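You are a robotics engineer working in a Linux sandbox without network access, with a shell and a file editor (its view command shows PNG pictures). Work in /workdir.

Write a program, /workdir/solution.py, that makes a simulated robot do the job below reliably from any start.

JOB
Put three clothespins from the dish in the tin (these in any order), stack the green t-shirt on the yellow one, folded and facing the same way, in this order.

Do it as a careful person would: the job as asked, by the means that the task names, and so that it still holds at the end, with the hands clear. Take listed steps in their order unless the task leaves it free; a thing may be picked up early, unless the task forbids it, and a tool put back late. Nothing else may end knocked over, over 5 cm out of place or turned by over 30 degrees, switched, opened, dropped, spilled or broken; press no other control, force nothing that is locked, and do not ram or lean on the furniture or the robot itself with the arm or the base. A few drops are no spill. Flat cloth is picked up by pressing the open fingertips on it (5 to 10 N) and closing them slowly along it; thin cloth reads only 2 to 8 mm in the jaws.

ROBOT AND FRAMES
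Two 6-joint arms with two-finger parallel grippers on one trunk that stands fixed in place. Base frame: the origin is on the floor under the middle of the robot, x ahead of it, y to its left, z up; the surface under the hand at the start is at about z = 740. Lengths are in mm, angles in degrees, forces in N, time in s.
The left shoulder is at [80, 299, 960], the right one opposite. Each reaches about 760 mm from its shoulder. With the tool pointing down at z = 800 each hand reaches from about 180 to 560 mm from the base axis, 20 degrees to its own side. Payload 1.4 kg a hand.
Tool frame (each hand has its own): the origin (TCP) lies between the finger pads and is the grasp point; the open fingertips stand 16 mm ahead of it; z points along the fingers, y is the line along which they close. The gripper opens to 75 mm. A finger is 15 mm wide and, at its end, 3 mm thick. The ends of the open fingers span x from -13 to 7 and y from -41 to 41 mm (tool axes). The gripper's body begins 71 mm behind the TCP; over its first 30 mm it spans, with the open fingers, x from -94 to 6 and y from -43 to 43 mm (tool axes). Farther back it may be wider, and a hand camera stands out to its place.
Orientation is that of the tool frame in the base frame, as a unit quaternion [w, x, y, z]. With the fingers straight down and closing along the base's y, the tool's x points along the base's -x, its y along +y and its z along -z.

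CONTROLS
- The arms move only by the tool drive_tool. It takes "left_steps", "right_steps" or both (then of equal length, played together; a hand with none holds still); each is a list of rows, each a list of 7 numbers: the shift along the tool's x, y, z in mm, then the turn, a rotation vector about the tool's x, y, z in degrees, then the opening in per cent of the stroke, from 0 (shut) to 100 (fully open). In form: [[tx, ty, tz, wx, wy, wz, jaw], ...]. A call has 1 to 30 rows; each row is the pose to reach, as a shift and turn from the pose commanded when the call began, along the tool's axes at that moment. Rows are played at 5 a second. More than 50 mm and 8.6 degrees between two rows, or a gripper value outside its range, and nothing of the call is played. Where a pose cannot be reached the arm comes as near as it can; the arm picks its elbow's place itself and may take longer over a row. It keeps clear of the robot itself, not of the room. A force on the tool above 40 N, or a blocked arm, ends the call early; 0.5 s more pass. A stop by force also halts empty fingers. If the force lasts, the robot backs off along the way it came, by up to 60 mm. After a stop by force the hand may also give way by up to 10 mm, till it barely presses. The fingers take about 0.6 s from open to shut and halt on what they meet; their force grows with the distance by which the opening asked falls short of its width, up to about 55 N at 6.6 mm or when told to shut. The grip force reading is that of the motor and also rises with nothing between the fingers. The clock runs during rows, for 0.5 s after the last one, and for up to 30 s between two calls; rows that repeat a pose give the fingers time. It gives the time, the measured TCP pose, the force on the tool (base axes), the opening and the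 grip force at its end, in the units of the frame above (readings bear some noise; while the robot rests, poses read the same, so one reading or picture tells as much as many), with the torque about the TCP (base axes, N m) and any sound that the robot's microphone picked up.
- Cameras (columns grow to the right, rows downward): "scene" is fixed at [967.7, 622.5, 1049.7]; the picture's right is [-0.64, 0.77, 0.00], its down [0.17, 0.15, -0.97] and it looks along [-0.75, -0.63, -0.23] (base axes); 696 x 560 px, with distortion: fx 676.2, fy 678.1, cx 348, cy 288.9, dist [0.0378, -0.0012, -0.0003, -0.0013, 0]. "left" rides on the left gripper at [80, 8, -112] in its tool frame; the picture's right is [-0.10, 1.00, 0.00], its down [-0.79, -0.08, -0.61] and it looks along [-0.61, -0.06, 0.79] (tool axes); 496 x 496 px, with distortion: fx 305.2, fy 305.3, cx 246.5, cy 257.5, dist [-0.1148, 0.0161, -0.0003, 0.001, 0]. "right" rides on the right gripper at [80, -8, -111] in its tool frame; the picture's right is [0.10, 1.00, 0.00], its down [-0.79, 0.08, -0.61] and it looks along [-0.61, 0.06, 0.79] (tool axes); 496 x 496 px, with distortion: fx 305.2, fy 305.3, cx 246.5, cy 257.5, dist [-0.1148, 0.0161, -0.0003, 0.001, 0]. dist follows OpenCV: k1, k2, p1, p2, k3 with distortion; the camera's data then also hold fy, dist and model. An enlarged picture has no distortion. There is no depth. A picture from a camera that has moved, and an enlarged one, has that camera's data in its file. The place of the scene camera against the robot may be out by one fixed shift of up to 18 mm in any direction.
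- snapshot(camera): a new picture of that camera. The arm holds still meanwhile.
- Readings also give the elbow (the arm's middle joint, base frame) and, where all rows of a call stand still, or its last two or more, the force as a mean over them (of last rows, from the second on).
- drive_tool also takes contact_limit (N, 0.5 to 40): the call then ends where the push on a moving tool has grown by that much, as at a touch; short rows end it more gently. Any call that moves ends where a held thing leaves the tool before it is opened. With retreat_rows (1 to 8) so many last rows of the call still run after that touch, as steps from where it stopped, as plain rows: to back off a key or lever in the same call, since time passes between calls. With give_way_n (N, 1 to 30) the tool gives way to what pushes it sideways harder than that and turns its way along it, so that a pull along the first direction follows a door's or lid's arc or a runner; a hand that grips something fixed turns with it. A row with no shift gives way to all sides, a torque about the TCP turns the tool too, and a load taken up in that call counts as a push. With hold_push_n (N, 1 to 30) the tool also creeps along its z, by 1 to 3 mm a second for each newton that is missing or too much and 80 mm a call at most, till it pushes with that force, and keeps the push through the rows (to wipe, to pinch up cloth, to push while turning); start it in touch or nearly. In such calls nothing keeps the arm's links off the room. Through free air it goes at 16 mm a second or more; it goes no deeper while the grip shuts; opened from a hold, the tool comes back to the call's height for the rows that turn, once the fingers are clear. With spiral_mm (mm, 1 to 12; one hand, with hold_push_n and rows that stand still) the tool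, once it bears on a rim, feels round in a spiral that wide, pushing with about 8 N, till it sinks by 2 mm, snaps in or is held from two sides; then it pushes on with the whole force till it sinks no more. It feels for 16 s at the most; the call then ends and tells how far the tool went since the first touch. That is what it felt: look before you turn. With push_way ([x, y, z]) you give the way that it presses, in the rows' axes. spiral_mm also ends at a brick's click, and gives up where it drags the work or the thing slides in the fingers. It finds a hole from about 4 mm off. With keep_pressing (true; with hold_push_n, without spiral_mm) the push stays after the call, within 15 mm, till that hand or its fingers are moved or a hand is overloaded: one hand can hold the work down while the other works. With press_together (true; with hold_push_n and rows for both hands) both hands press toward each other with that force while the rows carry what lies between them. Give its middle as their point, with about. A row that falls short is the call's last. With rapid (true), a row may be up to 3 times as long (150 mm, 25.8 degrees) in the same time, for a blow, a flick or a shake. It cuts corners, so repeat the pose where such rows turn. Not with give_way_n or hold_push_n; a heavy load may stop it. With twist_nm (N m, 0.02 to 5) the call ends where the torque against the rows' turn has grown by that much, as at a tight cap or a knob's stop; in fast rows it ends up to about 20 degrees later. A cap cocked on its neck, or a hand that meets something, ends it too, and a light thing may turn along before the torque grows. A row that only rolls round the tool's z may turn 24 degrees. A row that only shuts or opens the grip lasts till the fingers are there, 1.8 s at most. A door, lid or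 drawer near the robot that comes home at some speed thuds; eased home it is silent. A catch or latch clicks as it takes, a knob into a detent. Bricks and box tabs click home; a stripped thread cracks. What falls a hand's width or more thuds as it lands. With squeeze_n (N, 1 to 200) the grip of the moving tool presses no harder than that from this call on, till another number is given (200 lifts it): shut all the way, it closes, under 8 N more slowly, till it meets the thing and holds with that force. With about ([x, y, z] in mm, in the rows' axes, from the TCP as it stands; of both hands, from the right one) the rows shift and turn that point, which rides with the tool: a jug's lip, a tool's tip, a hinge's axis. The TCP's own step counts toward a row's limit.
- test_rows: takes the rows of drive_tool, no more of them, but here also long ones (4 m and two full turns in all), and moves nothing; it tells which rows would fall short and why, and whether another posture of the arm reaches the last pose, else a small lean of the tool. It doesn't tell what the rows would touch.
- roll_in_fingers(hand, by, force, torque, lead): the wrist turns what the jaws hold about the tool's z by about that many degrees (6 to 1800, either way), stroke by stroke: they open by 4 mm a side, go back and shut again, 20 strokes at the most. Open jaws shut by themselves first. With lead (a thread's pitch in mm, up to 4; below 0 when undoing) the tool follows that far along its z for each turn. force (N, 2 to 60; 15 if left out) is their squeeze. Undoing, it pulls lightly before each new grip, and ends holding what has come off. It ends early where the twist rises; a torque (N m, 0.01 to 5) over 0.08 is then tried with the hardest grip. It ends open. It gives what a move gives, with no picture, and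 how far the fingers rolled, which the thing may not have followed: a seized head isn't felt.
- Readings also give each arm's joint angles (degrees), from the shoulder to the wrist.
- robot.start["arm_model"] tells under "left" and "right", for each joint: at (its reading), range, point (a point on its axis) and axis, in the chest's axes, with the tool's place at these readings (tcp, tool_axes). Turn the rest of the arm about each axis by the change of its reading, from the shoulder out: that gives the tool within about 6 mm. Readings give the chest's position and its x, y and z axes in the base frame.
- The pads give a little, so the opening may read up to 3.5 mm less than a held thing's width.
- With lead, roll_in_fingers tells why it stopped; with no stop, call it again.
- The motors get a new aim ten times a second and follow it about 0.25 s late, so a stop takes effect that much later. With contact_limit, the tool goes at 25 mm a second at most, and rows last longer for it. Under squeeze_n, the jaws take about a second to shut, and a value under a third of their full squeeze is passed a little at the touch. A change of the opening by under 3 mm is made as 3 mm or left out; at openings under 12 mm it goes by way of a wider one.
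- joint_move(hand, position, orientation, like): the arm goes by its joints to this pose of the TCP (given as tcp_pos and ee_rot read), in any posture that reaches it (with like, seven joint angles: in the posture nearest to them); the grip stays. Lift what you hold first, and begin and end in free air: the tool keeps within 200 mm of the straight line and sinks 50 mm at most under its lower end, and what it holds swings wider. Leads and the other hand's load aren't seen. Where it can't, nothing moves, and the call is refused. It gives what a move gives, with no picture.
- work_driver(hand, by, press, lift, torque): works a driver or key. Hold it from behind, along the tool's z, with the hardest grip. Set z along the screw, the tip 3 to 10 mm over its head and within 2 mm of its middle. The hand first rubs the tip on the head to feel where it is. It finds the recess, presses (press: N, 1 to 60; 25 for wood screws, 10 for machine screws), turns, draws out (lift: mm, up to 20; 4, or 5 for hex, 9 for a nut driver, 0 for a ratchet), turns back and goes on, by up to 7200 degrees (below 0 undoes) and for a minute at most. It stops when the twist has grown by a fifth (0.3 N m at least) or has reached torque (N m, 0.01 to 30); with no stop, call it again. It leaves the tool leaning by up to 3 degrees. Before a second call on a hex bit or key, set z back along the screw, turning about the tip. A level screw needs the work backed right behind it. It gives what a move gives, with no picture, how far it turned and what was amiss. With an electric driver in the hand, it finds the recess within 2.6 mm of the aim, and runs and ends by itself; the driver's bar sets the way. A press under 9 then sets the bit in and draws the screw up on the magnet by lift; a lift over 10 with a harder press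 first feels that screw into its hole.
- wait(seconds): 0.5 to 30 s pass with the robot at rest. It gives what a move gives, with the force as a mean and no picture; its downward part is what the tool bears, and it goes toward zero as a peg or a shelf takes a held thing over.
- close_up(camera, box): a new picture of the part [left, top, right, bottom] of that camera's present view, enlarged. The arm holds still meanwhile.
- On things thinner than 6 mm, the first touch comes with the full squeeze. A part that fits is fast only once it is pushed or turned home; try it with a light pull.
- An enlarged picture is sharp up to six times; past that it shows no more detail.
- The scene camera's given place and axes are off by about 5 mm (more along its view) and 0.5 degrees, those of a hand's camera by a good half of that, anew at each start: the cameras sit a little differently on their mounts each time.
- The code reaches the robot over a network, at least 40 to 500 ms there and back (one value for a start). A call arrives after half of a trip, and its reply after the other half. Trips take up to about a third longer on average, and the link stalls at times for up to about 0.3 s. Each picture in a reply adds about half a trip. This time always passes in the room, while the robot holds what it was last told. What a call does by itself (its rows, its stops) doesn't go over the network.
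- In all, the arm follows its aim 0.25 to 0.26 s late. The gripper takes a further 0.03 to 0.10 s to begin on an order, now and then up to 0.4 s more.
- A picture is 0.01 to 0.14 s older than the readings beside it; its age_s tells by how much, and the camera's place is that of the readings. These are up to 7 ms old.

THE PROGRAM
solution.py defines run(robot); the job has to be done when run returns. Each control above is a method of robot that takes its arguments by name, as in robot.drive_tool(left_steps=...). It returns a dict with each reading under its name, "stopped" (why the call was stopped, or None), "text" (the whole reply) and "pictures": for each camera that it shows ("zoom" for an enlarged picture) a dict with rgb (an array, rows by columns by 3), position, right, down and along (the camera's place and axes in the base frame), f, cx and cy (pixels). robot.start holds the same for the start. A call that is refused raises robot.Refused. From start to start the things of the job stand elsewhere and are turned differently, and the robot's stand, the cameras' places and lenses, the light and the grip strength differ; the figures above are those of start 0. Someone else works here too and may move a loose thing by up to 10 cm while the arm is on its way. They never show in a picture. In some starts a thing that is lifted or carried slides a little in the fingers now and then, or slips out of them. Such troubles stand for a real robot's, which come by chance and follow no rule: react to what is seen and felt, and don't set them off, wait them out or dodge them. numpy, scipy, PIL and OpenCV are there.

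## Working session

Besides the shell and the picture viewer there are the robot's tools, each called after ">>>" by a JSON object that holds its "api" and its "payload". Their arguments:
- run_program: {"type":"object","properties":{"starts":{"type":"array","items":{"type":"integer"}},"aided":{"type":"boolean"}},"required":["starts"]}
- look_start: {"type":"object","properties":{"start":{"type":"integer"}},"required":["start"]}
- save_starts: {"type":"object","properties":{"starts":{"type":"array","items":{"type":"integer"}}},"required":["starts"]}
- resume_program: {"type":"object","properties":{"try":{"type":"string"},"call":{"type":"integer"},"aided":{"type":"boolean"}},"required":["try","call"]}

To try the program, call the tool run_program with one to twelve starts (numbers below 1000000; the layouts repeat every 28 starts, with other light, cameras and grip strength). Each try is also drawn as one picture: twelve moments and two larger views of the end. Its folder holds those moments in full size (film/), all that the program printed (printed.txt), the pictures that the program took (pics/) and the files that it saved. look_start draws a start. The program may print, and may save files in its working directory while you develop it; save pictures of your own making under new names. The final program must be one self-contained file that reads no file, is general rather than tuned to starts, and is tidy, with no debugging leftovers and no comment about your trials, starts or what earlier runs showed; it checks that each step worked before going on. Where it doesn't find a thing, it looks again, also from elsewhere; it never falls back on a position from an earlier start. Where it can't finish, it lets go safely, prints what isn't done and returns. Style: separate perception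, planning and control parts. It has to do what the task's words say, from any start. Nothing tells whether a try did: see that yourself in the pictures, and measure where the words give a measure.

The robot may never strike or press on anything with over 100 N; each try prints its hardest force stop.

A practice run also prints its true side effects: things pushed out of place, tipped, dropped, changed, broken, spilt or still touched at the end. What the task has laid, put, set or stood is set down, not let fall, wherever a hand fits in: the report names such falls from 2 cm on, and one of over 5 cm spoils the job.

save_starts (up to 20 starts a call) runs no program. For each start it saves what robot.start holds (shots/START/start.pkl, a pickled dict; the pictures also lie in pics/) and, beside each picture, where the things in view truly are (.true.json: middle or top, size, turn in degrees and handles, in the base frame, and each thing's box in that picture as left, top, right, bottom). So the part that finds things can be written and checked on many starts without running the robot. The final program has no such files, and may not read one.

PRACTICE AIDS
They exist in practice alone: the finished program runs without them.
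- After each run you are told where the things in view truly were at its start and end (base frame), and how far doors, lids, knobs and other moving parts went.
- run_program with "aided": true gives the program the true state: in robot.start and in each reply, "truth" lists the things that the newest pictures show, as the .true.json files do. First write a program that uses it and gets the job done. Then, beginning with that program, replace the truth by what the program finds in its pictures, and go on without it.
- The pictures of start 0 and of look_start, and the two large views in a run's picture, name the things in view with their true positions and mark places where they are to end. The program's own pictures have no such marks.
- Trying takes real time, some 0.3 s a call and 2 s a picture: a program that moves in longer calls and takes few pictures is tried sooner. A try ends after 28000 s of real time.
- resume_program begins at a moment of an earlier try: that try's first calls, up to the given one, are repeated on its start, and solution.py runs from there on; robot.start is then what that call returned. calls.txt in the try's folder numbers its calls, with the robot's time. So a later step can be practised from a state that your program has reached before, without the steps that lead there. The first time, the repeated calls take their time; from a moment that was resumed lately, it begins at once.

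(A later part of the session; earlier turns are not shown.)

```bash
cd /workdir; cat src/55_skills.py src/50_control.py
```

```text
class Worker:
    """The skills that the job is made of: looking, pinching, carrying and laying cloth."""

    LEAST_CLOTH = 0.8       # the thinnest grip that holds cloth

    def __init__(self, robot):
        self.arms = Arms(robot)
        self.troubles = (Failure, robot.Refused)
        self.scene = None

    # Looking

    def survey(self):
        """Looks over the table with both hands, from more places if something is not found."""
        views = [self.arms.view(hand) for hand in HANDS]
        for viewpoints in (FIRST_VIEWPOINTS, MORE_VIEWPOINTS):
            for pair in viewpoints:
                self.arms.move({hand: [looking(hand, *pose)] for hand, pose in zip(HANDS, pair)}, rest=STILL)
                views += [self.arms.view(hand) for hand in HANDS]
            self.scene = Scene(views)
            if not self.scene.missing():
                return
        raise Failure("not found: " + ", ".join(self.scene.missing()))

    def view(self, hand):
        return self.scene.calibration.apply(self.arms.view(hand))

    def view_from(self, hand, point, lean=0.0, yaw=None):
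        self.arms.move({hand: [looking(hand, point, lean, yaw)]}, rest=STILL)
        return self.scene.calibration.refine([self.arms.view(hand)])[0]

    def look_at_shirt(self, z=TABLE_Z + 5):
        """The shirt's silhouette, from over the lane and, where part of it is out of view, from further aside."""
        views = []
        for apart in (135, 300):
            for x, height, lean in ((290, 1060, 8), (480, 1050, 22)):
                self.arms.move({hand: [looking(hand, (x, self.scene.lane_middle() + SIDE[hand] * apart, height), lean, 0)]
                                for hand in HANDS}, rest=STILL)
                views += [self.arms.view(hand) for hand in HANDS]
            shirt = find_shirt(self.scene.calibration.refine(views, z), z)
            if shirt is not None and not (grown(shirt.mask, 3) & shirt.unseen).any():
                break
        if shirt is None:
            raise Failure("the green t-shirt is not to be seen")
        return shirt

    # Moving

    def level(self, hand, step):
        """The step to command so that the tool is truly turned as the step says."""
        joints = joint_angles(hand, step.point, step.axes)
        if joints is None:
            return step
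        error = step.axes @ turn("z", SIDE[hand] * joints[-1]) @ self.scene.calibration.error[hand][:3]
        return step._replace(axes=twist(error).T @ step.axes)

    def aside(self, hand):
        return looking(hand, (300, SIDE[hand] * max(SIDE[hand] * self.scene.lane_middle() + 400, 385), 1000))

    def make_room(self, working):
        for hand in HANDS:
            if hand not in working and np.linalg.norm(self.arms.aim[hand].point - self.aside(hand).point) > 5:
                self.arms.move({hand: [self.aside(hand)]})

    def holders(self):
        return [hand for hand in HANDS if self.arms.aim[hand].opening == 0 and self.arms.opening(hand) > self.LEAST_CLOTH]

    def carry(self, routes, **options):
        """Moves, and makes sure that nothing has slipped out of a hand."""
        before = self.holders()
        self.arms.move(routes, **options)
        if set(before) - set(self.holders()):
            raise Failure("the t-shirt slipped out of a hand")

    def carry_both(self, pairs, **options):
        self.carry({hand: [pair[hand] for pair in pairs] for hand in HANDS}, **options)

    def set_down(self, pairs, speed):
        """Carries the cloth down with both hands; to meet something just short of the end is no trouble."""
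        try:
            self.carry_both(pairs, speed=speed)
        except Failure:
            if any(np.linalg.norm(self.arms.point(hand) - step.point) > 25 for hand, step in pairs[-1].items()):
                raise

    def shut(self, routes):
        """Plays closing rows; cloth that gives way in the jaws may stop them, and then they are finished."""
        try:
            self.arms.move(routes)
        except Failure:
            self.arms.move({hand: [self.arms.step(hand, UP * dz, 0.0) for dz in (-3, 0, -3, 0)] for hand in routes})

    # Cloth on the table

    def pinch(self, wishes, shirt, thickness=4.0):
        """Pinches up the cloth with each hand, aimed by a look from close above, and gives the places.

        A hand that catches no cloth tries once more, further in.
        """
        pinches = {hand: plan_pinch(hand, wish, self.scene) for hand, wish in wishes.items()}
        if None in pinches.values():
            raise Failure("a hand does not reach its place on the t-shirt")
        self.make_room(wishes)
        for further, heights in ((0, (115, 45)), (12, (45,))):
            empty = [hand for hand in wishes if hand not in self.holders()]
            goals = {hand: self.level(hand, pinches[hand].step) for hand in empty}
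            self.arms.move({hand: [shifted(goal, UP * height - goal.axes[:, 2] * 35) for height in heights]
                            for hand, goal in goals.items()}, rest=STILL)
            for hand in empty:
                wish = wishes[hand]
                shift = shirt.shift_in(self.view(hand), pinches[hand].spot, wish.z + thickness) + wish.inward * further
                pinches[hand] = plan_pinch(hand, wish._replace(start=wish.start + shift), self.scene) or pinches[hand]
            self.press_and_close({hand: self.level(hand, pinches[hand].step) for hand in empty}, further / 4)
            if set(wishes) <= set(self.holders()):
                return {hand: pinch.spot for hand, pinch in pinches.items()}
        raise Failure("a pinch caught no cloth")

    def press_and_close(self, goals, harder):
        """Presses the open fingertips on the cloth and closes them along it; a stretched arm is softer and is aimed deeper."""
        arms, routes = self.arms, {}
        depth = {hand: np.interp(np.linalg.norm(goal.point[:2] - arm_base(hand)), (230, 480), (0.5, 5.5)) + harder
                 for hand, goal in goals.items()}
        try:
            arms.move({hand: [shifted(goal, UP * height) for height in (42, 24, 8, -depth[hand])] for hand, goal in goals.items()})
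        except Failure:
            if any(arms.point(hand)[2] > goal.point[2] + 20 for hand, goal in goals.items()):
                raise
        for hand, goal in goals.items():
            ease = UP * np.clip(arms.point(hand)[2] - arms.aim[hand].point[2] - max(depth[hand], 3), -4, 20)
            rub = goal.axes[:, 0] * [1.3, 1.3, 0]
            routes[hand] = [arms.step(hand, ease + rub * (-1) ** k, goal.opening * max(1 - k / 3, 0)) for k in range(1, 6)]
            routes[hand].append(arms.step(hand, ease + UP * 12, 0.0))
        self.shut(routes)

    def let_go(self, sweeps, opening=30.0):
        """Opens each hand a little, sweeps it off the cloth and draws it up and back."""
        arms, routes = self.arms, {}
        for hand, sweep in sweeps.items():
            sweep, back = at_height(sweep, 0), arms.aim[hand].axes[:, 2] * [-1, -1, 0]
            sweep[0] = max(sweep[0], min(TRUNK_FRONT + 35 - arms.aim[hand].point[0], -5))
            routes[hand] = [arms.step(hand, shift, opening) for shift in (
                unit(sweep) * 3, unit(sweep) * 6, sweep * 0.6 + UP, sweep + UP * 2,
                sweep * 1.1 + UP * 32, sweep / 2 + UP * 170 + back * 90)]
        arms.move(routes)

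    def fold_over(self, shifts, rise, end, sweep, opening, last_axes=None):
        """Carries the pinched cloth over in an arc and lets go."""
        routes = {}
        for hand, shift in shifts.items():
            start = self.arms.aim[hand]
            tips = start.point + TIP_AHEAD * start.axes[:, 2]
            turning = np.zeros(3) if last_axes is None else twist_between(start.axes, last_axes[hand])
            routes[hand] = []
            for phase in np.linspace(0, np.pi, 8)[1:]:
                share = (1 - np.cos(phase)) / 4 + phase / np.pi / 2
                height = rise * np.linalg.norm(shift) / 2 * np.sin(phase) + end * share
                routes[hand].append(tips_at(tips[:2] + shift * share, tips[2] + height, start.axes @ twist(turning * share)))
        self.carry(routes, speed=170)
        self.let_go({hand: unit(shift) * sweep for hand, shift in shifts.items()}, opening)

    def push_pile(self, shift):
        """Slides the pile sideways with the open fingers of the right hand."""
        hand, box = "right", self.scene.pile
        way = box.axes()[1] * np.sign(shift @ box.axes()[1])
        start = box.middle - way * (box.size[1] / 2 + 7)
        stops = (start - way * 35, start + shift)
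        poses = (tool_axes(angle_of(-way), lean) for lean in range(-8, 40, 2))
        axes = next((axes for axes in poses if all(is_free(hand, tips_at(stop, TABLE_Z + 8, axes), []) for stop in stops)), None)
        if axes is None:
            raise Failure("the pile is out of reach")

        def at(spot, height):
            return self.level(hand, tips_at(spot, TABLE_Z + height, axes, STROKE))

        self.make_room([hand])
        self.arms.move({hand: [at(stops[0], 190), at(stops[0], 60)]})
        self.arms.move({hand: [at(stops[0], 8), at(start - way * 5, 8), at(stops[1], 8)]}, speed=70, rest=1)
        self.arms.move({hand: [at(stops[1] - way * 25, 10), at(stops[1] - way * 30, 190)]})
        self.scene.pile = box._replace(middle=box.middle + shift)

    # Cloth in the air

    def abreast(self, middle, z, gap, lean, roll=0.0, yaw=0.0):
        """Steps for both shut hands, side by side; roll turns them toward each other."""
        return {hand: holding(hand, at_height(middle + heading(yaw + 90) * SIDE[hand] * gap / 2, z), lean, SIDE[hand] * roll)
                for hand in HANDS}

    def carry_abreast(self, stations, **options):
        self.carry_both([self.abreast(*station) for station in stations], **options)

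    def lift(self, middle, gap):
        """Raises both pinches clear of the table and brings the hands abreast."""
        goals = self.abreast(middle, 1000, gap, 30)
        ways = {hand: at_height(goals[hand].point - self.arms.aim[hand].point, 0) for hand in HANDS}
        self.carry({hand: [self.arms.step(hand, way * 0.03 + UP * 45), self.arms.step(hand, way * 0.3 + UP * 110), goals[hand]]
                    for hand, way in ways.items()})

    def stretch(self, middle, z, gap, lean, roll=0.0):
        """Draws the hands apart till the cloth holds them back; gives the gap at which it is just taut."""
        while gap < 560:
            self.carry_abreast([(middle, z, gap, lean, roll)])
            reached = self.arms.point("left")[1] - self.arms.point("right")[1]
            if gap - reached > 8.5:
                return reached - min(gap - reached, 16) / 3
            gap += 24
        raise Failure("the t-shirt does not come taut")

    def hanging_spot(self, hand):
        return np.array([450.0, np.clip(self.scene.lane_middle(), -50, 50) + 70 * SIDE[hand]])

    def hang_up(self, hand, wish, shirt):
        """Lifts the shirt by one pinch, with the hand rolled so that the cloth hangs free of it."""
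        inward = at_height(shirt.middle - self.pinch({hand: wish}, shirt)[hand], 0)
        roll = np.clip(-angle_of(inward @ self.arms.aim[hand].axes), -108, 108)
        spot, length = self.hanging_spot(hand), 300 if shirt.area < 60000 else 440
        self.carry({hand: [self.arms.step(hand, inward * 0.4 + UP * 150),
                           holding(hand, at_height((shirt.middle + spot) / 2, 850 + length * 0.7), 45, roll / 2),
                           holding(hand, at_height(spot, 980 + length), 80, roll)]})

    def find_lowest(self, holder):
        """Brings the hanging shirt's end before the free hand's camera; gives its height."""
        hand, spot = OTHER[holder], self.hanging_spot(holder)
        self.carry({hand: [facing(hand, spot, 1000, 330, 65)]}, rest=STILL)
        for _ in range(3):
            low = lowest_height(self.view(hand), self.arms.point(holder))
            if low is not None and low < 1090:
                height = np.clip(low, 915, 1030)
                if height != low:
                    self.carry({holder: [self.arms.step(holder, UP * (height - low))]}, speed=160, rest=2)
                return height
            self.carry({holder: [self.arms.step(holder, -UP * 100)]}, speed=160, rest=3)
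        raise Failure("no t-shirt is seen to hang from the hand")

    def take_lowest(self, holder):
        """Takes the hanging shirt's lowest corner with the free hand; gives the distance between the hands."""
        hand, spot, height = OTHER[holder], self.hanging_spot(holder), self.find_lowest(holder)
        for _ in range(3):
            views = []
            for swing in (-35, 28, 0):
                self.carry({hand: [facing(hand, spot, height, 280, 75, swing)]}, rest=STILL)
                views.append(self.view(hand))
            corner = lowest_corner(views, self.arms.point(holder), height)
            if corner is None:
                continue
            grip = self.level(hand, Step(corner, tool_axes(bearing(hand, corner), 98), STROKE))
            ahead = grip.axes[:, 2]
            self.carry({hand: [shifted(grip, ahead * -90), shifted(grip, ahead * 4)]}, speed=130, rest=1)
            self.shut({hand: [shifted(grip, ahead * (6, 4)[k % 2], opening) for k, opening in enumerate((50, 25, 0, 0, 0))]})
            if hand in self.holders():
                return np.linalg.norm(self.arms.point(holder) - corner)
            self.carry({hand: [shifted(grip, ahead * distance) for distance in (-4, -10, -100)]})
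        raise Failure("the t-shirt's lowest corner was not caught")

    def lay_toward(self, gap, depth, near, far=None, roll=0.0):
        """Sets the hanging shirt's end down at a far spot of the lane and draws the hands toward the robot."""
        right, left = np.add(self.scene.lane(), (40, -55))
        narrow = min(gap, left - right)
        y = np.clip(0 if far is None else far[1], right + narrow / 2, left - narrow / 2)
        far_x, far_y = (near + depth + 20, y) if far is None else far
        stations = [(far_x + 30, depth + 100, 80, 0), (far_x + 25, depth + 45, 75, 0), (far_x, depth, 70, 0),
                    (near + 110, 145, 30, 0.35), (near + 30, 75, 10, 0.9), (near, 32, 0, 1)]
        self.set_down([self.abreast(np.array([x, far_y + (y - far_y) * done]), TABLE_Z + height, gap + (narrow - gap) * done,
                                    lean, roll * (1 - done / 2)) for x, height, lean, done in stations], 200)
        self.let_go({hand: (-10, 0) for hand in HANDS}, 36.0)

    def lay_away(self, gap, bed):
        """Sets the collar of a shirt that hangs by its hem on its bed and draws the hands away from the robot."""
        along, ends = at_height(bed.axes()[0], 0), plan_hem_down(self.scene, bed, gap)
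        pairs = [self.abreast(bed.place(ahead, 0), TABLE_Z + height, gap, lean, 0, bed.yaw)
                 for ahead, height, lean in ((20, 440, 45), (30, 380, 40))]
        pairs += [{hand: shifted(end, UP * above - along * short) for hand, end in ends.items()}
                  for short, above in ((190, 172), (55, 34), (0, 0))]
        self.set_down(pairs, 200)
        self.let_go({hand: along[:2] * 7 for hand in HANDS})

    def recover(self):
        """Frees the hands after a trouble; where setting down fails too, each hand opens and rises by itself."""
        for _ in range(2):
            try:
                return self.put_down()
            except self.troubles as trouble:
                print(f"Could not set down: {trouble}.")
        for hand in HANDS:
            try:
                self.arms.move({hand: [self.arms.step(hand, UP * 3, 50), self.aside(hand)]}, speed=120)
            except self.troubles as trouble:
                print(f"The {hand} hand is not clear: {trouble}.")

    def put_down(self):
        """Sets down whatever the hands hold, in the lane, and lifts them."""
        arms, holders = self.arms, self.holders()
        for hand in set(HANDS) - set(holders):
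            arms.move({hand: [arms.step(hand, UP * 3, 40), arms.step(hand, UP * max(960 - arms.aim[hand].point[2], 6), 40)]})
        if not holders:
            return
        self.make_room(holders)
        if any(arms.aim[hand].point[2] > TABLE_Z + 50 for hand in holders):
            middle = np.array([470.0, self.scene.lane_middle()])
            high = max(1000.0, *(arms.aim[hand].point[2] for hand in holders))
            stations = [self.abreast(middle, z, 200 * (len(holders) - 1), lean) for z, lean in ((high, 50), (TABLE_Z + 80, 10))]
            arms.move({hand: [station[hand] for station in stations] for hand in holders}, speed=180)
        self.let_go({hand: (-10, 0) for hand in holders}, 50.0)


# ----------------------------------------------------------------------------
# Control
# ----------------------------------------------------------------------------

STILL = 3   # rows of rest before a picture


class Arms:
    """Moves the hands along routes of steps and keeps the newest readings."""

    ROW_SHIFT, ROW_TURN, MOST_ROWS, ROWS_A_SECOND = 49.0, 8.4, 30, 5

    def __init__(self, robot):
        self.robot, self.readings = robot, robot.start
        self.aim = {hand: Step(*self.pose(hand), self.opening(hand)) for hand in HANDS}
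        self.mount = {hand: self._camera_in_tool(hand, robot.start["pictures"][hand]) for hand in HANDS}
        self.swaying = set()    # hands that were seen to be slow in coming to rest
        self.stopped = set()    # hands whose aim is known only roughly since a stop

    def pose(self, hand):
        w, x, y, z = self.readings[hand + "_ee_rot"]
        return np.array(self.readings[hand + "_tcp_pos"], float), Rotation.from_quat([x, y, z, w]).as_matrix()

    def point(self, hand):
        return self.pose(hand)[0]

    def opening(self, hand):
        return float(self.readings[hand + "_grip_width"])

    def _camera_in_tool(self, hand, picture):
        point, axes = self.pose(hand)
        return (np.array(picture["position"], float) - point) @ axes

    def view(self, hand):
        """A picture of a hand's camera, taken when that arm has come to rest."""
        if hand in self.swaying:
            self.readings = self.robot.wait(seconds=0.8)
        picture = self.robot.snapshot(camera=hand)["pictures"][hand]
        if hand not in self.swaying and np.linalg.norm(self._camera_in_tool(hand, picture) - self.mount[hand]) > 1.4:
            self.swaying.add(hand)
            return self.view(hand)
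        if hand in self.stopped and self.aim[hand].opening > 0:
            self.stopped.remove(hand)
            self.aim[hand] = Step(*self.pose(hand), self.aim[hand].opening)
        return View(hand, picture, *self.pose(hand), self.readings[hand + "_joint angles"], self.opening(hand))

    def step(self, hand, shift=(0, 0, 0), opening=None):
        """The hand's present aim, shifted or with another opening."""
        aim = self.aim[hand]
        return Step(aim.point + shift, aim.axes, aim.opening if opening is None else opening)

    def move(self, routes, speed=240.0, rest=0, **options):
        """Follows a route of steps with each hand, in time with one another."""
        rows = [{hand: self.aim[hand] for hand in routes}]
        for leg in zip(*routes.values()):
            goals = {hand: self._settled(hand, step) for hand, step in zip(routes, leg)}
            for row in self._between(rows[-1], goals, min(speed / self.ROWS_A_SECOND, self.ROW_SHIFT)):
                row = {hand: self._settled(hand, step) for hand, step in row.items()}
                rows += self._between(rows[-1], row, self.ROW_SHIFT)
        rows = rows[1:] + rows[-1:] * rest
        for first in range(0, len(rows), self.MOST_ROWS):
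            self._play(rows[first:first + self.MOST_ROWS], options)

    @staticmethod
    def _settled(hand, step):
        return step._replace(axes=within_reach(hand, step.point, step.axes))

    def _between(self, starts, goals, stride):
        turns = {hand: tilt_and_roll(hand, starts[hand], goals[hand]) for hand in goals}
        count = int(np.ceil(max(max(np.linalg.norm(goals[hand].point - starts[hand].point) / stride,
                                    np.linalg.norm(turns[hand]) / self.ROW_TURN, 1.0) for hand in goals) - 1e-6))
        return [{hand: Step(start.point + share * (goals[hand].point - start.point),
                            start.axes @ twist(share * turns[hand] * [1, 1, 0]) @ turn("z", share * turns[hand][2]),
                            start.opening + share * (goals[hand].opening - start.opening))
                 for hand, start in starts.items()} for share in np.arange(1, count + 1) / count]

    def _play(self, rows, options):
        steps = {}
        for hand in rows[0]:
            aim = self.aim[hand]
            steps[hand + "_steps"] = [
                [*((row[hand].point - aim.point) @ aim.axes).tolist(), *twist_between(aim.axes, row[hand].axes).tolist(),
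                 float(np.clip(100 * row[hand].opening / STROKE, 0, 100))] for row in rows]
        self.readings = self.robot.drive_tool(**steps, **options)
        trouble = self.readings["stopped"] or next((key for key in self.readings if "out of reach" in key), None)
        if not trouble:
            self.aim.update(rows[-1])
            return
        for hand in HANDS:
            shut = self.aim[hand].opening == 0 and self.opening(hand) < 26
            self.aim[hand] = Step(*self.pose(hand), 0.0 if shut else self.opening(hand))
        self.stopped.update(HANDS)
        raise Failure(f"a move was stopped: {trouble}")
```

```bash
cd /workdir; cat src/35_things.py; cat exp/dev.py; cat /tmp/t6.py
```

```text
# ----------------------------------------------------------------------------
# Perception: tin, dish, pins, pile and basket
# ----------------------------------------------------------------------------

TIN = Box(None, None, (127.0, 107.0), TABLE_Z + 45)
DISH = Box(None, None, (168.0, 108.0), TABLE_Z + 8)
PIN = Box(None, None, (78.0, 18.0), TABLE_Z + 20)
PILE = Box(None, None, (203.0, 178.0), TABLE_Z + 42)    # from the fold to the shoulders
PILE_MIDDLE, PILE_SIZE = 10.0, (229.0, 189.0)           # of the whole pile, along from the middle of that box
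BASKET = Box(None, None, (324.0, 254.0), TABLE_Z + 100)
WORKTOP = ((220, -620), (680, 620))


def edge_field(view, z, image, where):
    """Strength and doubled direction of an image's edges, as complex numbers on the grid."""
    layers = cv2.GaussianBlur(from_above(view, np.dstack([where, image]), z), (0, 0), 0.6)
    slope = np.gradient(layers[..., 1:], axis=0) + 1j * np.gradient(layers[..., 1:], axis=1)
    strength = np.sqrt((np.abs(slope) ** 2).sum(-1)) + 1e-6
    return (slope ** 2).sum(-1) / strength / (strength + 0.08) * shrunk(layers[..., 0] > 0.99, 1)


def fit_outline(field, shape, region):
    """The box whose sides run along the most edges, and the mean strength of these."""
    length, width = shape.size
    along, across = (np.linspace(-0.4 * size, 0.4 * size, int(size / 2)) for size in shape.size)
    sides = np.array([(s * length / 2, t, 1) for s in (-1, 1) for t in across]
                     + [(t, s * width / 2, -1) for s in (-1, 1) for t in along])
    reach = int(np.hypot(length, width) / 2 / CELL) + 1
    allowed = np.all((GRID >= region[0]) & (GRID <= region[1]), axis=-1)
    window = tuple(slice(max(cells.min() - reach, 0), cells.max() + reach) for cells in np.nonzero(allowed))
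    field = cv2.GaussianBlur(np.dstack([field.real, field.imag])[window].astype(np.float32), (0, 0), 1.0)

    def best_place(yaw):
        kernel = np.zeros((2 * reach + 1,) * 2, np.float32)
        cells = np.round(sides[:, :2] @ [heading(yaw), heading(yaw + 90)] / CELL).astype(int) + reach
        np.add.at(kernel, tuple(cells.T), sides[:, 2] / len(sides))
        facing = cv2.transform(field, heading(2 * yaw)[None])
        scores = cv2.filter2D(facing, -1, kernel, borderType=cv2.BORDER_CONSTANT) * allowed[window]
        return float(scores.max()), yaw, int(scores.argmax())

    _, yaw, _ = max(best_place(yaw) for yaw in range(0, 180, 4))
    fit, yaw, cell = max(best_place(yaw + more) for more in np.arange(-3, 3.1, 0.75))
    return shape._replace(middle=GRID[window].reshape(-1, 2)[cell], yaw=wrap(yaw, 180)), fit


def find_container(views, shape, region, least_fit):
    """An open, plain-coloured container, by the edges that the views show at the height of its rim."""
    field = 0
    for view in views:
        coloured = sum(view.mask(colour) for colour in ("green", "red", "yellow", "blue"))
        plain = view.clear & ~grown(shrunk(coloured, 1), 3)
        field = field + edge_field(view, shape.top - 1, np.log(view.rgb + 8.0), plain)
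    box, fit = fit_outline(field, shape, region)
    return box if fit > least_fit else None


def find_slab(views, colour, shape, region, least_fit):
    """A flat, oblong thing, by the outline of its colour."""
    z = TABLE_Z + 0.78 * (shape.top - TABLE_Z)
    field = sum(edge_field(view, z, cv2.blur(np.float32(view.mask(colour)), (3, 3)), view.clear) for view in views)
    box, fit = fit_outline(field, shape, region)
    return box if fit > least_fit else None


def around(point, distance):
    return np.asarray(point)[:2] - distance, np.asarray(point)[:2] + distance


def find_pins(view):
    """The clothespins that a view shows whole."""
    pins, hidden, cloth = [], grown(~view.clear, 2), grown(view.mask("green"), 3)
    for blob in blobs(shrunk(grown(view.mask("red"), 1), 1), 40):
        flat = view.hit(view.rays(outline_of(blob)), PIN.top - 7).astype(np.float32)
        middle, size, _ = cv2.minAreaRect(flat)
        if (not (66 < max(size) < 240 and min(size) > 12 and 200 < middle[0] < 760)
                or (blob & hidden).any() or cloth[grown(blob, 2) & ~blob].mean() > 0.4):
            continue
        if max(size) < 100 and min(size) < 46:
            moments = cv2.moments(flat)
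            yaw = angle_of([moments["mu20"] - moments["mu02"], 2 * moments["mu11"]]) / 2
            pins.append(PIN._replace(middle=np.array(middle), yaw=yaw))
        else:
            pins += touching_pins(GRID[from_above(view, blob, PIN.top - 7) > 0.5])
    return pins


def touching_pins(cells):
    """The pins that make up one red patch, the one that lies the most apart first."""
    def fit(pin):
        distance = pin.distance(cells)
        return (distance == 0).sum() - 0.3 * ((distance > 0) & (distance < 6)).sum()

    pins = []
    while 150 < len(cells) < 1500 and len(pins) < 3:
        pins.append(max((PIN._replace(middle=cell, yaw=yaw) for cell in cells[::5] for yaw in range(0, 180, 6)), key=fit))
        cells = cells[pins[-1].distance(cells) > 4]
    return pins


def pins_inside(view, tin):
    """How many pins' worth of red a view from above shows in the tin; a pin covers about 0.6 of its box."""
    red = from_above(view, view.mask("red"), PIN.top - 4)
    return float(red[tin.distance(GRID) == 0].sum()) * CELL ** 2 / (0.6 * np.prod(PIN.size))


def shape_fault(shirt, yaw):
    """What is not neat about the folded shirt itself, or None."""
    box = min((shirt.box(yaw + more) for more in range(-10, 11)), key=lambda box: np.prod(box.size))
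    if np.abs(box.size - np.array(PILE_SIZE)).max() > 24:
        return "the green t-shirt is not folded to the pile's size"
    if shirt.jutting(box.yaw) > 14 or shirt.area < 0.8 * np.prod(box.size):
        return "the green t-shirt is not square"
    if shirt.print_area() < 2000 or abs(box.local(GRID[shirt.emblem].mean(0))[1]) > 20:
        return "the green t-shirt's front does not show in the middle"
    return None


def edge_error(shirt, pile, views):
    """How far the folded shirt's edges lie from the pile's at the most, as it was found and as it still shows."""
    box = shirt.box(pile.yaw)
    offset, excess = pile.local(box.middle) - [PILE_MIDDLE, 0], box.size - np.array(PILE_SIZE)
    (yellow,), _ = vote(views, lambda view: [view.mask("yellow")], pile.top - 4)
    bare = box.distance(GRID[shrunk(yellow > 0.6, 3) & (pile.distance(GRID) < 120)])
    return max((np.abs(offset) + np.abs(excess) / 2).max(), np.percentile(bare, 90) if len(bare) > 100 else 0)


class Scene:
    """Where the things stand on the table."""

    def __init__(self, views):
        self.calibration = Calibration(views)
        self.tin = find_container(views, TIN, WORKTOP, 1.0)
        self.dish = find_slab(views, "blue", DISH, WORKTOP, 0.4)
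        self.pile = find_slab(views, "yellow", PILE, WORKTOP, 0.3)
        behind = ((560 if self.pile is None else self.pile.middle[0] + 266, -640), (920, 640))
        self.basket = find_container(views, BASKET, behind, 0.3)

    def missing(self):
        return [name for name in ("tin", "dish", "pile") if getattr(self, name) is None]

    def obstacles(self, z=TABLE_Z):
        """What fingers at some height keep off: the things, with some room round them, and the drop at the table's edge."""
        pile = self.pile._replace(middle=self.pile.place(PILE_MIDDLE, 0), size=np.add(PILE_SIZE, (0, 3)))
        tin = self.tin._replace(size=np.add(self.tin.size, 8), top=self.tin.top + 6)
        basket = self.basket and self.basket._replace(size=np.add(self.basket.size, 12), top=self.basket.top + 6)
        near, _, yaw = self.calibration.table
        drop = Box([near, 0] - heading(yaw) * 204, yaw, (400, 1600), TABLE_Z)
        return [box for box in (tin, self.dish, pile, basket, drop) if box is not None and box.top >= z]

    def lane(self):
        """The right and the left bound of the free table between pile and tin."""
        return self.pile.corners()[:, 1].max() + 10, self.tin.corners()[:, 1].min() - 5

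    def lane_middle(self):
        return float(np.mean(self.lane()))




# ---- development harness ----
import pickle, time, builtins, traceback, sys
np.set_printoptions(precision=1, suppress=True, linewidth=200)
CAP = [900]
_LOG = open('log.txt', 'w'); _R = [None]; _N = [0]
def log(*a): builtins.print(*a, file=_LOG, flush=True)
def print(*a): log('PRINT', *a); builtins.print(f'[{_R[0].n}]', *a)
def who(k=2): return sys._getframe(k).f_code.co_name
def tr():
    t = _R[0].truth.get('green t-shirt')
    return t and {k: t.get(k) for k in ('own_corners', 'neck', 'lies_open', 'top_z')}
class Recorder:
    def __init__(s, robot):
        s.robot, s.start, s.Refused, s.calls, s.last = robot, robot.start, robot.Refused, [], robot.start
        s.truth = {t['name']: t for t in robot.start.get('truth', [])}; s.t0 = time.time(); s.n = 0
        pickle.dump({k: v for k, v in robot.start.items() if k != 'pictures'}, open('start.pkl', 'wb'))
    def __getattr__(s, name):
        def call(**kw):
            if s.last['time_s'] - s.start['time_s'] > CAP[0]: raise RuntimeError('time cap')
            try: rep = getattr(s.robot, name)(**kw)
            except s.Refused as e: log('REFUSED', name, e); raise
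            s.n += 1
            for t in rep.get('truth', []): s.truth[t['name']] = t
            if 'left_tcp_pos' in rep:
                s.last = rep; st = [f.name for f in traceback.extract_stack() if f.name not in ('move', '_play', 'call', 'carry', 'carry_abreast', 'carry_both', 'set_down', 'wrapped')][-2:]
                log(f"#{s.n} t={rep['time_s']} real={time.time()-s.t0:.0f} {'/'.join(st)} r{max([len(v) for k, v in kw.items() if k.endswith('_steps')] + [0])}",
                    *[f"{h[0].upper()} {np.array(rep[h+'_tcp_pos']).round()} w{rep[h+'_grip_width']} F{np.linalg.norm(rep[h+'_wrist_force']):.0f}" for h in HANDS if h + '_steps' in kw], rep['stopped'] or '')
            s.calls.append((name, kw, {k: v for k, v in rep.items() if k != 'pictures'},
                            {c: {k: v for k, v in p.items() if k != 'rgb'} for c, p in rep.get('pictures', {}).items()}))
            return rep
        return call
    def dump(s): pickle.dump(s.calls, open('log.pkl', 'wb'))
def ortho(views, z=745):
    acc, wt = 0, 0
    for v in views:
        L = from_above(v, np.dstack([cv2.distanceTransform(v.clear.astype(np.uint8), cv2.DIST_L2, 3).clip(0, 25) / 25, v.rgb]), z)
        w = L[..., 0] * np.exp(-np.linalg.norm(GRID - v.position[:2], axis=-1) / 25.)
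        acc = acc + L[..., 1:] * w[..., None]; wt = wt + w
    return np.ascontiguousarray((acc / np.maximum(wt, 1e-30)[..., None])[..., ::-1].astype(np.uint8))
def after(owner, name, hook):
    old = owner[name] if isinstance(owner, dict) else getattr(owner, name)
    def wrapped(*a, **k):
        r = old(*a, **k)
        try: hook(r, *a, **k)
        except Exception: log('hook', name, traceback.format_exc()[-400:])
        return r
    owner.__setitem__(name, wrapped) if isinstance(owner, dict) else setattr(owner, name, wrapped)
_TOP = {}
def _save_top(): cv2.imwrite(_TOP['file'], _TOP['im'][::-1, ::-1][60:380, _TOP['c'] - 160:_TOP['c'] + 160])
def _mark(p, c=(0, 255, 255)):
    if _TOP: cv2.drawMarker(_TOP['im'], tuple(int(x) for x in grid_cells(np.array(p)[:2])), c, cv2.MARKER_CROSS, 8, 1); _save_top()
def _on_shirt(sil, views, z):
    if sil is None: return log('LOOK none')
    tag = [f.name for f in traceback.extract_stack() if f.name not in ('wrapped', 'look_at_shirt', 'look_at_stack', '_on_shirt')][-1]
    _N[0] += 1; im = ortho(views, z); t = tr()
    cv2.polylines(im, [grid_cells(sil.outline).astype(np.int32)], True, (255, 255, 255), 1)
    if t and t['own_corners']:
        for p, c in zip(t['own_corners'] + [t['neck']], [(255, 0, 0), (255, 200, 0), (0, 0, 255), (255, 0, 255), (0, 0, 0)]):
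            cv2.circle(im, tuple(int(c) for c in grid_cells(np.array(p[:2]))), 3, c, 1)
    _TOP.update(im=im, file=f'top{_N[0]:02d}_{tag}.jpg', c=int(np.clip(660 - grid_cells(sil.middle)[0], 160, 500))); _save_top()
    pickle.dump(dict(mask=np.packbits(sil.mask), emblem=np.packbits(sil.emblem), unseen=np.packbits(sil.unseen), truth=t, n=_R[0].n), open(f'top{_N[0]:02d}_{tag}.pkl', 'wb'))
    log('LOOK', _N[0], tag, 'call', _R[0].n, 'area', round(sil.area), 'middle', sil.middle, 'emblem', sil.emblem.sum() * 4, t)
def _on_flat(r, shirt, start=0, yaws=()):
    log('FLAT', start, len(yaws), r[0].collar, round(r[0].yaw), round(r[1], 1))
def _on_corner(p, views, holder, height):
    ims = []; log('CORNER', p, 'holder', holder, tr())
    for v in views:
        im = np.ascontiguousarray(v.rgb[..., ::-1]); m = shirt_masks(v)[0]; im[m & ~shrunk(m, 1)] = 255
        if p is not None: cv2.circle(im, tuple(int(c) for c in v.pixels(p)), 6, (0, 0, 255), 2)
        ims.append(cv2.resize(im[::-1, ::-1], (330, 330), interpolation=cv2.INTER_AREA))
    _N[0] += 1; cv2.imwrite(f'air{_N[0]:02d}.jpg', np.hstack(ims))
_SCENE = []
def peek(tag, p, half=170, cam='scene'):
    r = _R[0]
    if cam == 'scene':
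        if not _SCENE: _SCENE.append(r.snapshot(camera='scene')['pictures']['scene'])
        c = _SCENE[0]
    else: c = r.snapshot(camera=cam)['pictures'][cam]
    l = (np.array(p, float) - c['position']) @ np.column_stack([c['right'], c['down'], c['along']]); H, W = c['rgb'].shape[:2]
    q = l[:2] / l[2]; q = q * (1 + c['dist'][0] * q @ q)
    u, v = q * c['f'] + [c['cx'], c['cy']]; rad = min(half / l[2] * c['f'], W / 2 - 2)
    u, v = np.clip(u, rad, W - rad), np.clip(v, rad * .75, H - rad * .75)
    im = r.close_up(camera=cam, box=[int(u - rad), int(v - .75 * rad), int(u + rad), int(v + .75 * rad)])['pictures']['zoom']['rgb']
    _N[0] += 1; cv2.imwrite(f'z{_N[0]:02d}_{tag}.jpg', im[..., ::-1] if cam == 'scene' else im[::-1, ::-1, ::-1])
def final_views(job):
    a = job.arms; pile = job.scene.pile
    for k, (dx, dy, z, lean, yaw) in enumerate([(-60, 0, 1010, 0, 0), (0, 200, 900, 30, -90)]):
        a.move({'right': [Step(at_height(pile.place(dx, dy), z), tool_axes(pile.yaw + yaw, lean), STROKE)]}, rest=1)
        peek(f'pile{k}', at_height(pile.middle, 795), 175, 'right')
    log('FINAL', _R[0].truth.get('green t-shirt'), _R[0].truth.get('folded yellow t-shirt'))
def variant(k):
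    log('VARIANT', ShirtJob.SIDE_FOLD, ShirtJob.HEM_SHORT, __import__('os').getcwd())
def _on_shape(r, shirt, yaw):
    box = min((shirt.box(yaw + more) for more in range(-10, 11)), key=lambda box: np.prod(box.size))
    log('SHAPE', r, box.size, 'turn', round(box.yaw - yaw), 'jut', round(shirt.jutting(box.yaw), 1), 'fill', round(shirt.area / np.prod(box.size), 2), 'print', shirt.print_area(), box.local(GRID[shirt.emblem].mean(0)))
def _on_edge(r, shirt, pile, views):
    box = shirt.box(pile.yaw); log('EDGE', round(r, 1), pile.local(box.middle) - [PILE_MIDDLE, 0], box.size, 'pile', pile.middle, pile.yaw)
def instrument():
    G = globals()
    after(G, 'find_shirt', _on_shirt); after(G, 'fit_flat', _on_flat); after(G, 'lowest_corner', _on_corner)
    after(G, 'lowest_height', lambda r, v, h: log('LOW', r, h))
    after(G, 'plan_bed', lambda r, s: log('BED', r))
    after(G, 'find_pins', lambda r, v: log('PINS', [(p.middle, round(p.yaw)) for p in r], [(t['centre'], t['yaw']) for t in _R[0].calls[-1][2].get('truth', []) if t['name'] == 'clothespin']))
    after(G, 'pins_inside', lambda r, v, t: log('INSIDE', round(r, 2)))
    after(G, 'fit_outline', lambda r, *a: log('FIT', r[0].size, r[0].middle, r[0].yaw, round(r[1], 2)))
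    after(Worker, 'survey', lambda r, w: (log('CAL', w.scene.calibration.error, w.scene.calibration.table, 'lane', w.scene.lane(), _R[0].truth), pickle.dump(
        dict({n: getattr(w.scene, n) and tuple(getattr(w.scene, n)) for n in ('tin', 'dish', 'pile', 'basket')}, table=w.scene.calibration.table, error=w.scene.calibration.error, colour=w.scene.calibration.table_colour), open('scene.pkl', 'wb'))))
    after(Worker, 'stretch', lambda r, *a: log('TAUT', round(r), tr()))
    after(Worker, 'take_lowest', lambda r, *a: log('LENGTH', round(r)))
    def on_shift(r, sil, v, spot, z):
        im = np.ascontiguousarray(v.rgb[..., ::-1]); near = sil.outline[np.linalg.norm(sil.outline - spot, axis=1) < 90][::3]
        for d, c in ((0, (255, 0, 0)), (r, (255, 255, 255))):
            for p in v.pixels(np.column_stack([near + d, np.full(len(near), z)])): cv2.circle(im, tuple(int(x) for x in p), 1, c, -1)
        cv2.drawMarker(im, tuple(int(x) for x in v.pixels(at_height(spot + r, z))), (0, 255, 255), cv2.MARKER_CROSS, 10, 1)
        cv2.imwrite(f'hov{_R[0].n:03d}.jpg', im[::-1, ::-1][130:, 60:-60]); log('HOVER', v.hand, spot, r)
    after(Silhouette, 'shift_in', on_shift)
    old = Worker.press_and_close
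    def wrapped(self, goals, harder):
        for h, g in goals.items(): p = (g.point + 16 * g.axes[:, 2])[:2]; _mark(p); log('PINCH', h, p, round(np.degrees(np.arccos(-g.axes[2, 2]))), harder)
        return old(self, goals, harder)
    Worker.press_and_close = wrapped
    after(G, 'plan_hold', lambda r, *a: log('HOLD', r and r[0]))
    after(G, 'shape_fault', _on_shape); after(G, 'edge_error', _on_edge); after(G, 'find_neck', lambda r, s, f: log('NECK', round(r), tr() and round((tr()['neck'][:2] - f.collar) @ f.axes()[1])))
    after(G, 'plan_pile_shift', lambda r, p, g, L: log('SHIFT', r, p.middle, p.yaw, g, L, _R[0].truth.get('folded yellow t-shirt')))
    def on_carry(r, w, routes, **k):
        if 'turn_onto_pile' in [f.name for f in traceback.extract_stack()] and w.arms.point('left')[2] > 950:
            peek('hang', (w.arms.point('left') + w.arms.point('right')) / 2 - [0, 0, 110], 200)
    after(Worker, 'carry', on_carry)
    after(Worker, 'survey', lambda r, w: log('SWAY', w.arms.swaying)); after(ShirtJob, 'check_stack', lambda r, j: log('CHECK', r, 'SWAY', j.arms.swaying))
    variant(int(__import__('os').getcwd().split('start')[-1].split('_')[0]))
    after(ShirtJob, 'check_stack', lambda r, j, *a: final_views(j))
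_run = run
def run(robot):
    rec = _R[0] = Recorder(robot); instrument()
    try: globals().get('go', _run)(rec)
    except Exception: log(traceback.format_exc()); builtins.print(traceback.format_exc()[-300:])
    finally: rec.dump()
__name__='x'; exec(open('/workdir/tools/scenes.py').read())
for s in sorted(S):
    sc=scene_of(s); bed=plan_bed(sc); e=plan_hem_down(sc,bed,294)
    print(s,bed.collar,bed.yaw,'lane',np.array(sc.lane()),'shift',[round(np.linalg.norm(plan_pile_shift(sc.pile,g,L))) for g,L in((150,226),(130,245),(170,210))],
      *[(h[0],round((st.point+16*st.axes[:,2])[:2]@bed.axes()[0]-bed.collar@bed.axes()[0]),round(wrap(angle_of(st.axes[:,2])-bearing(h,st.point))),round(np.degrees(np.arccos(-st.axes[2,2])))) for h,st in e.items()])
```

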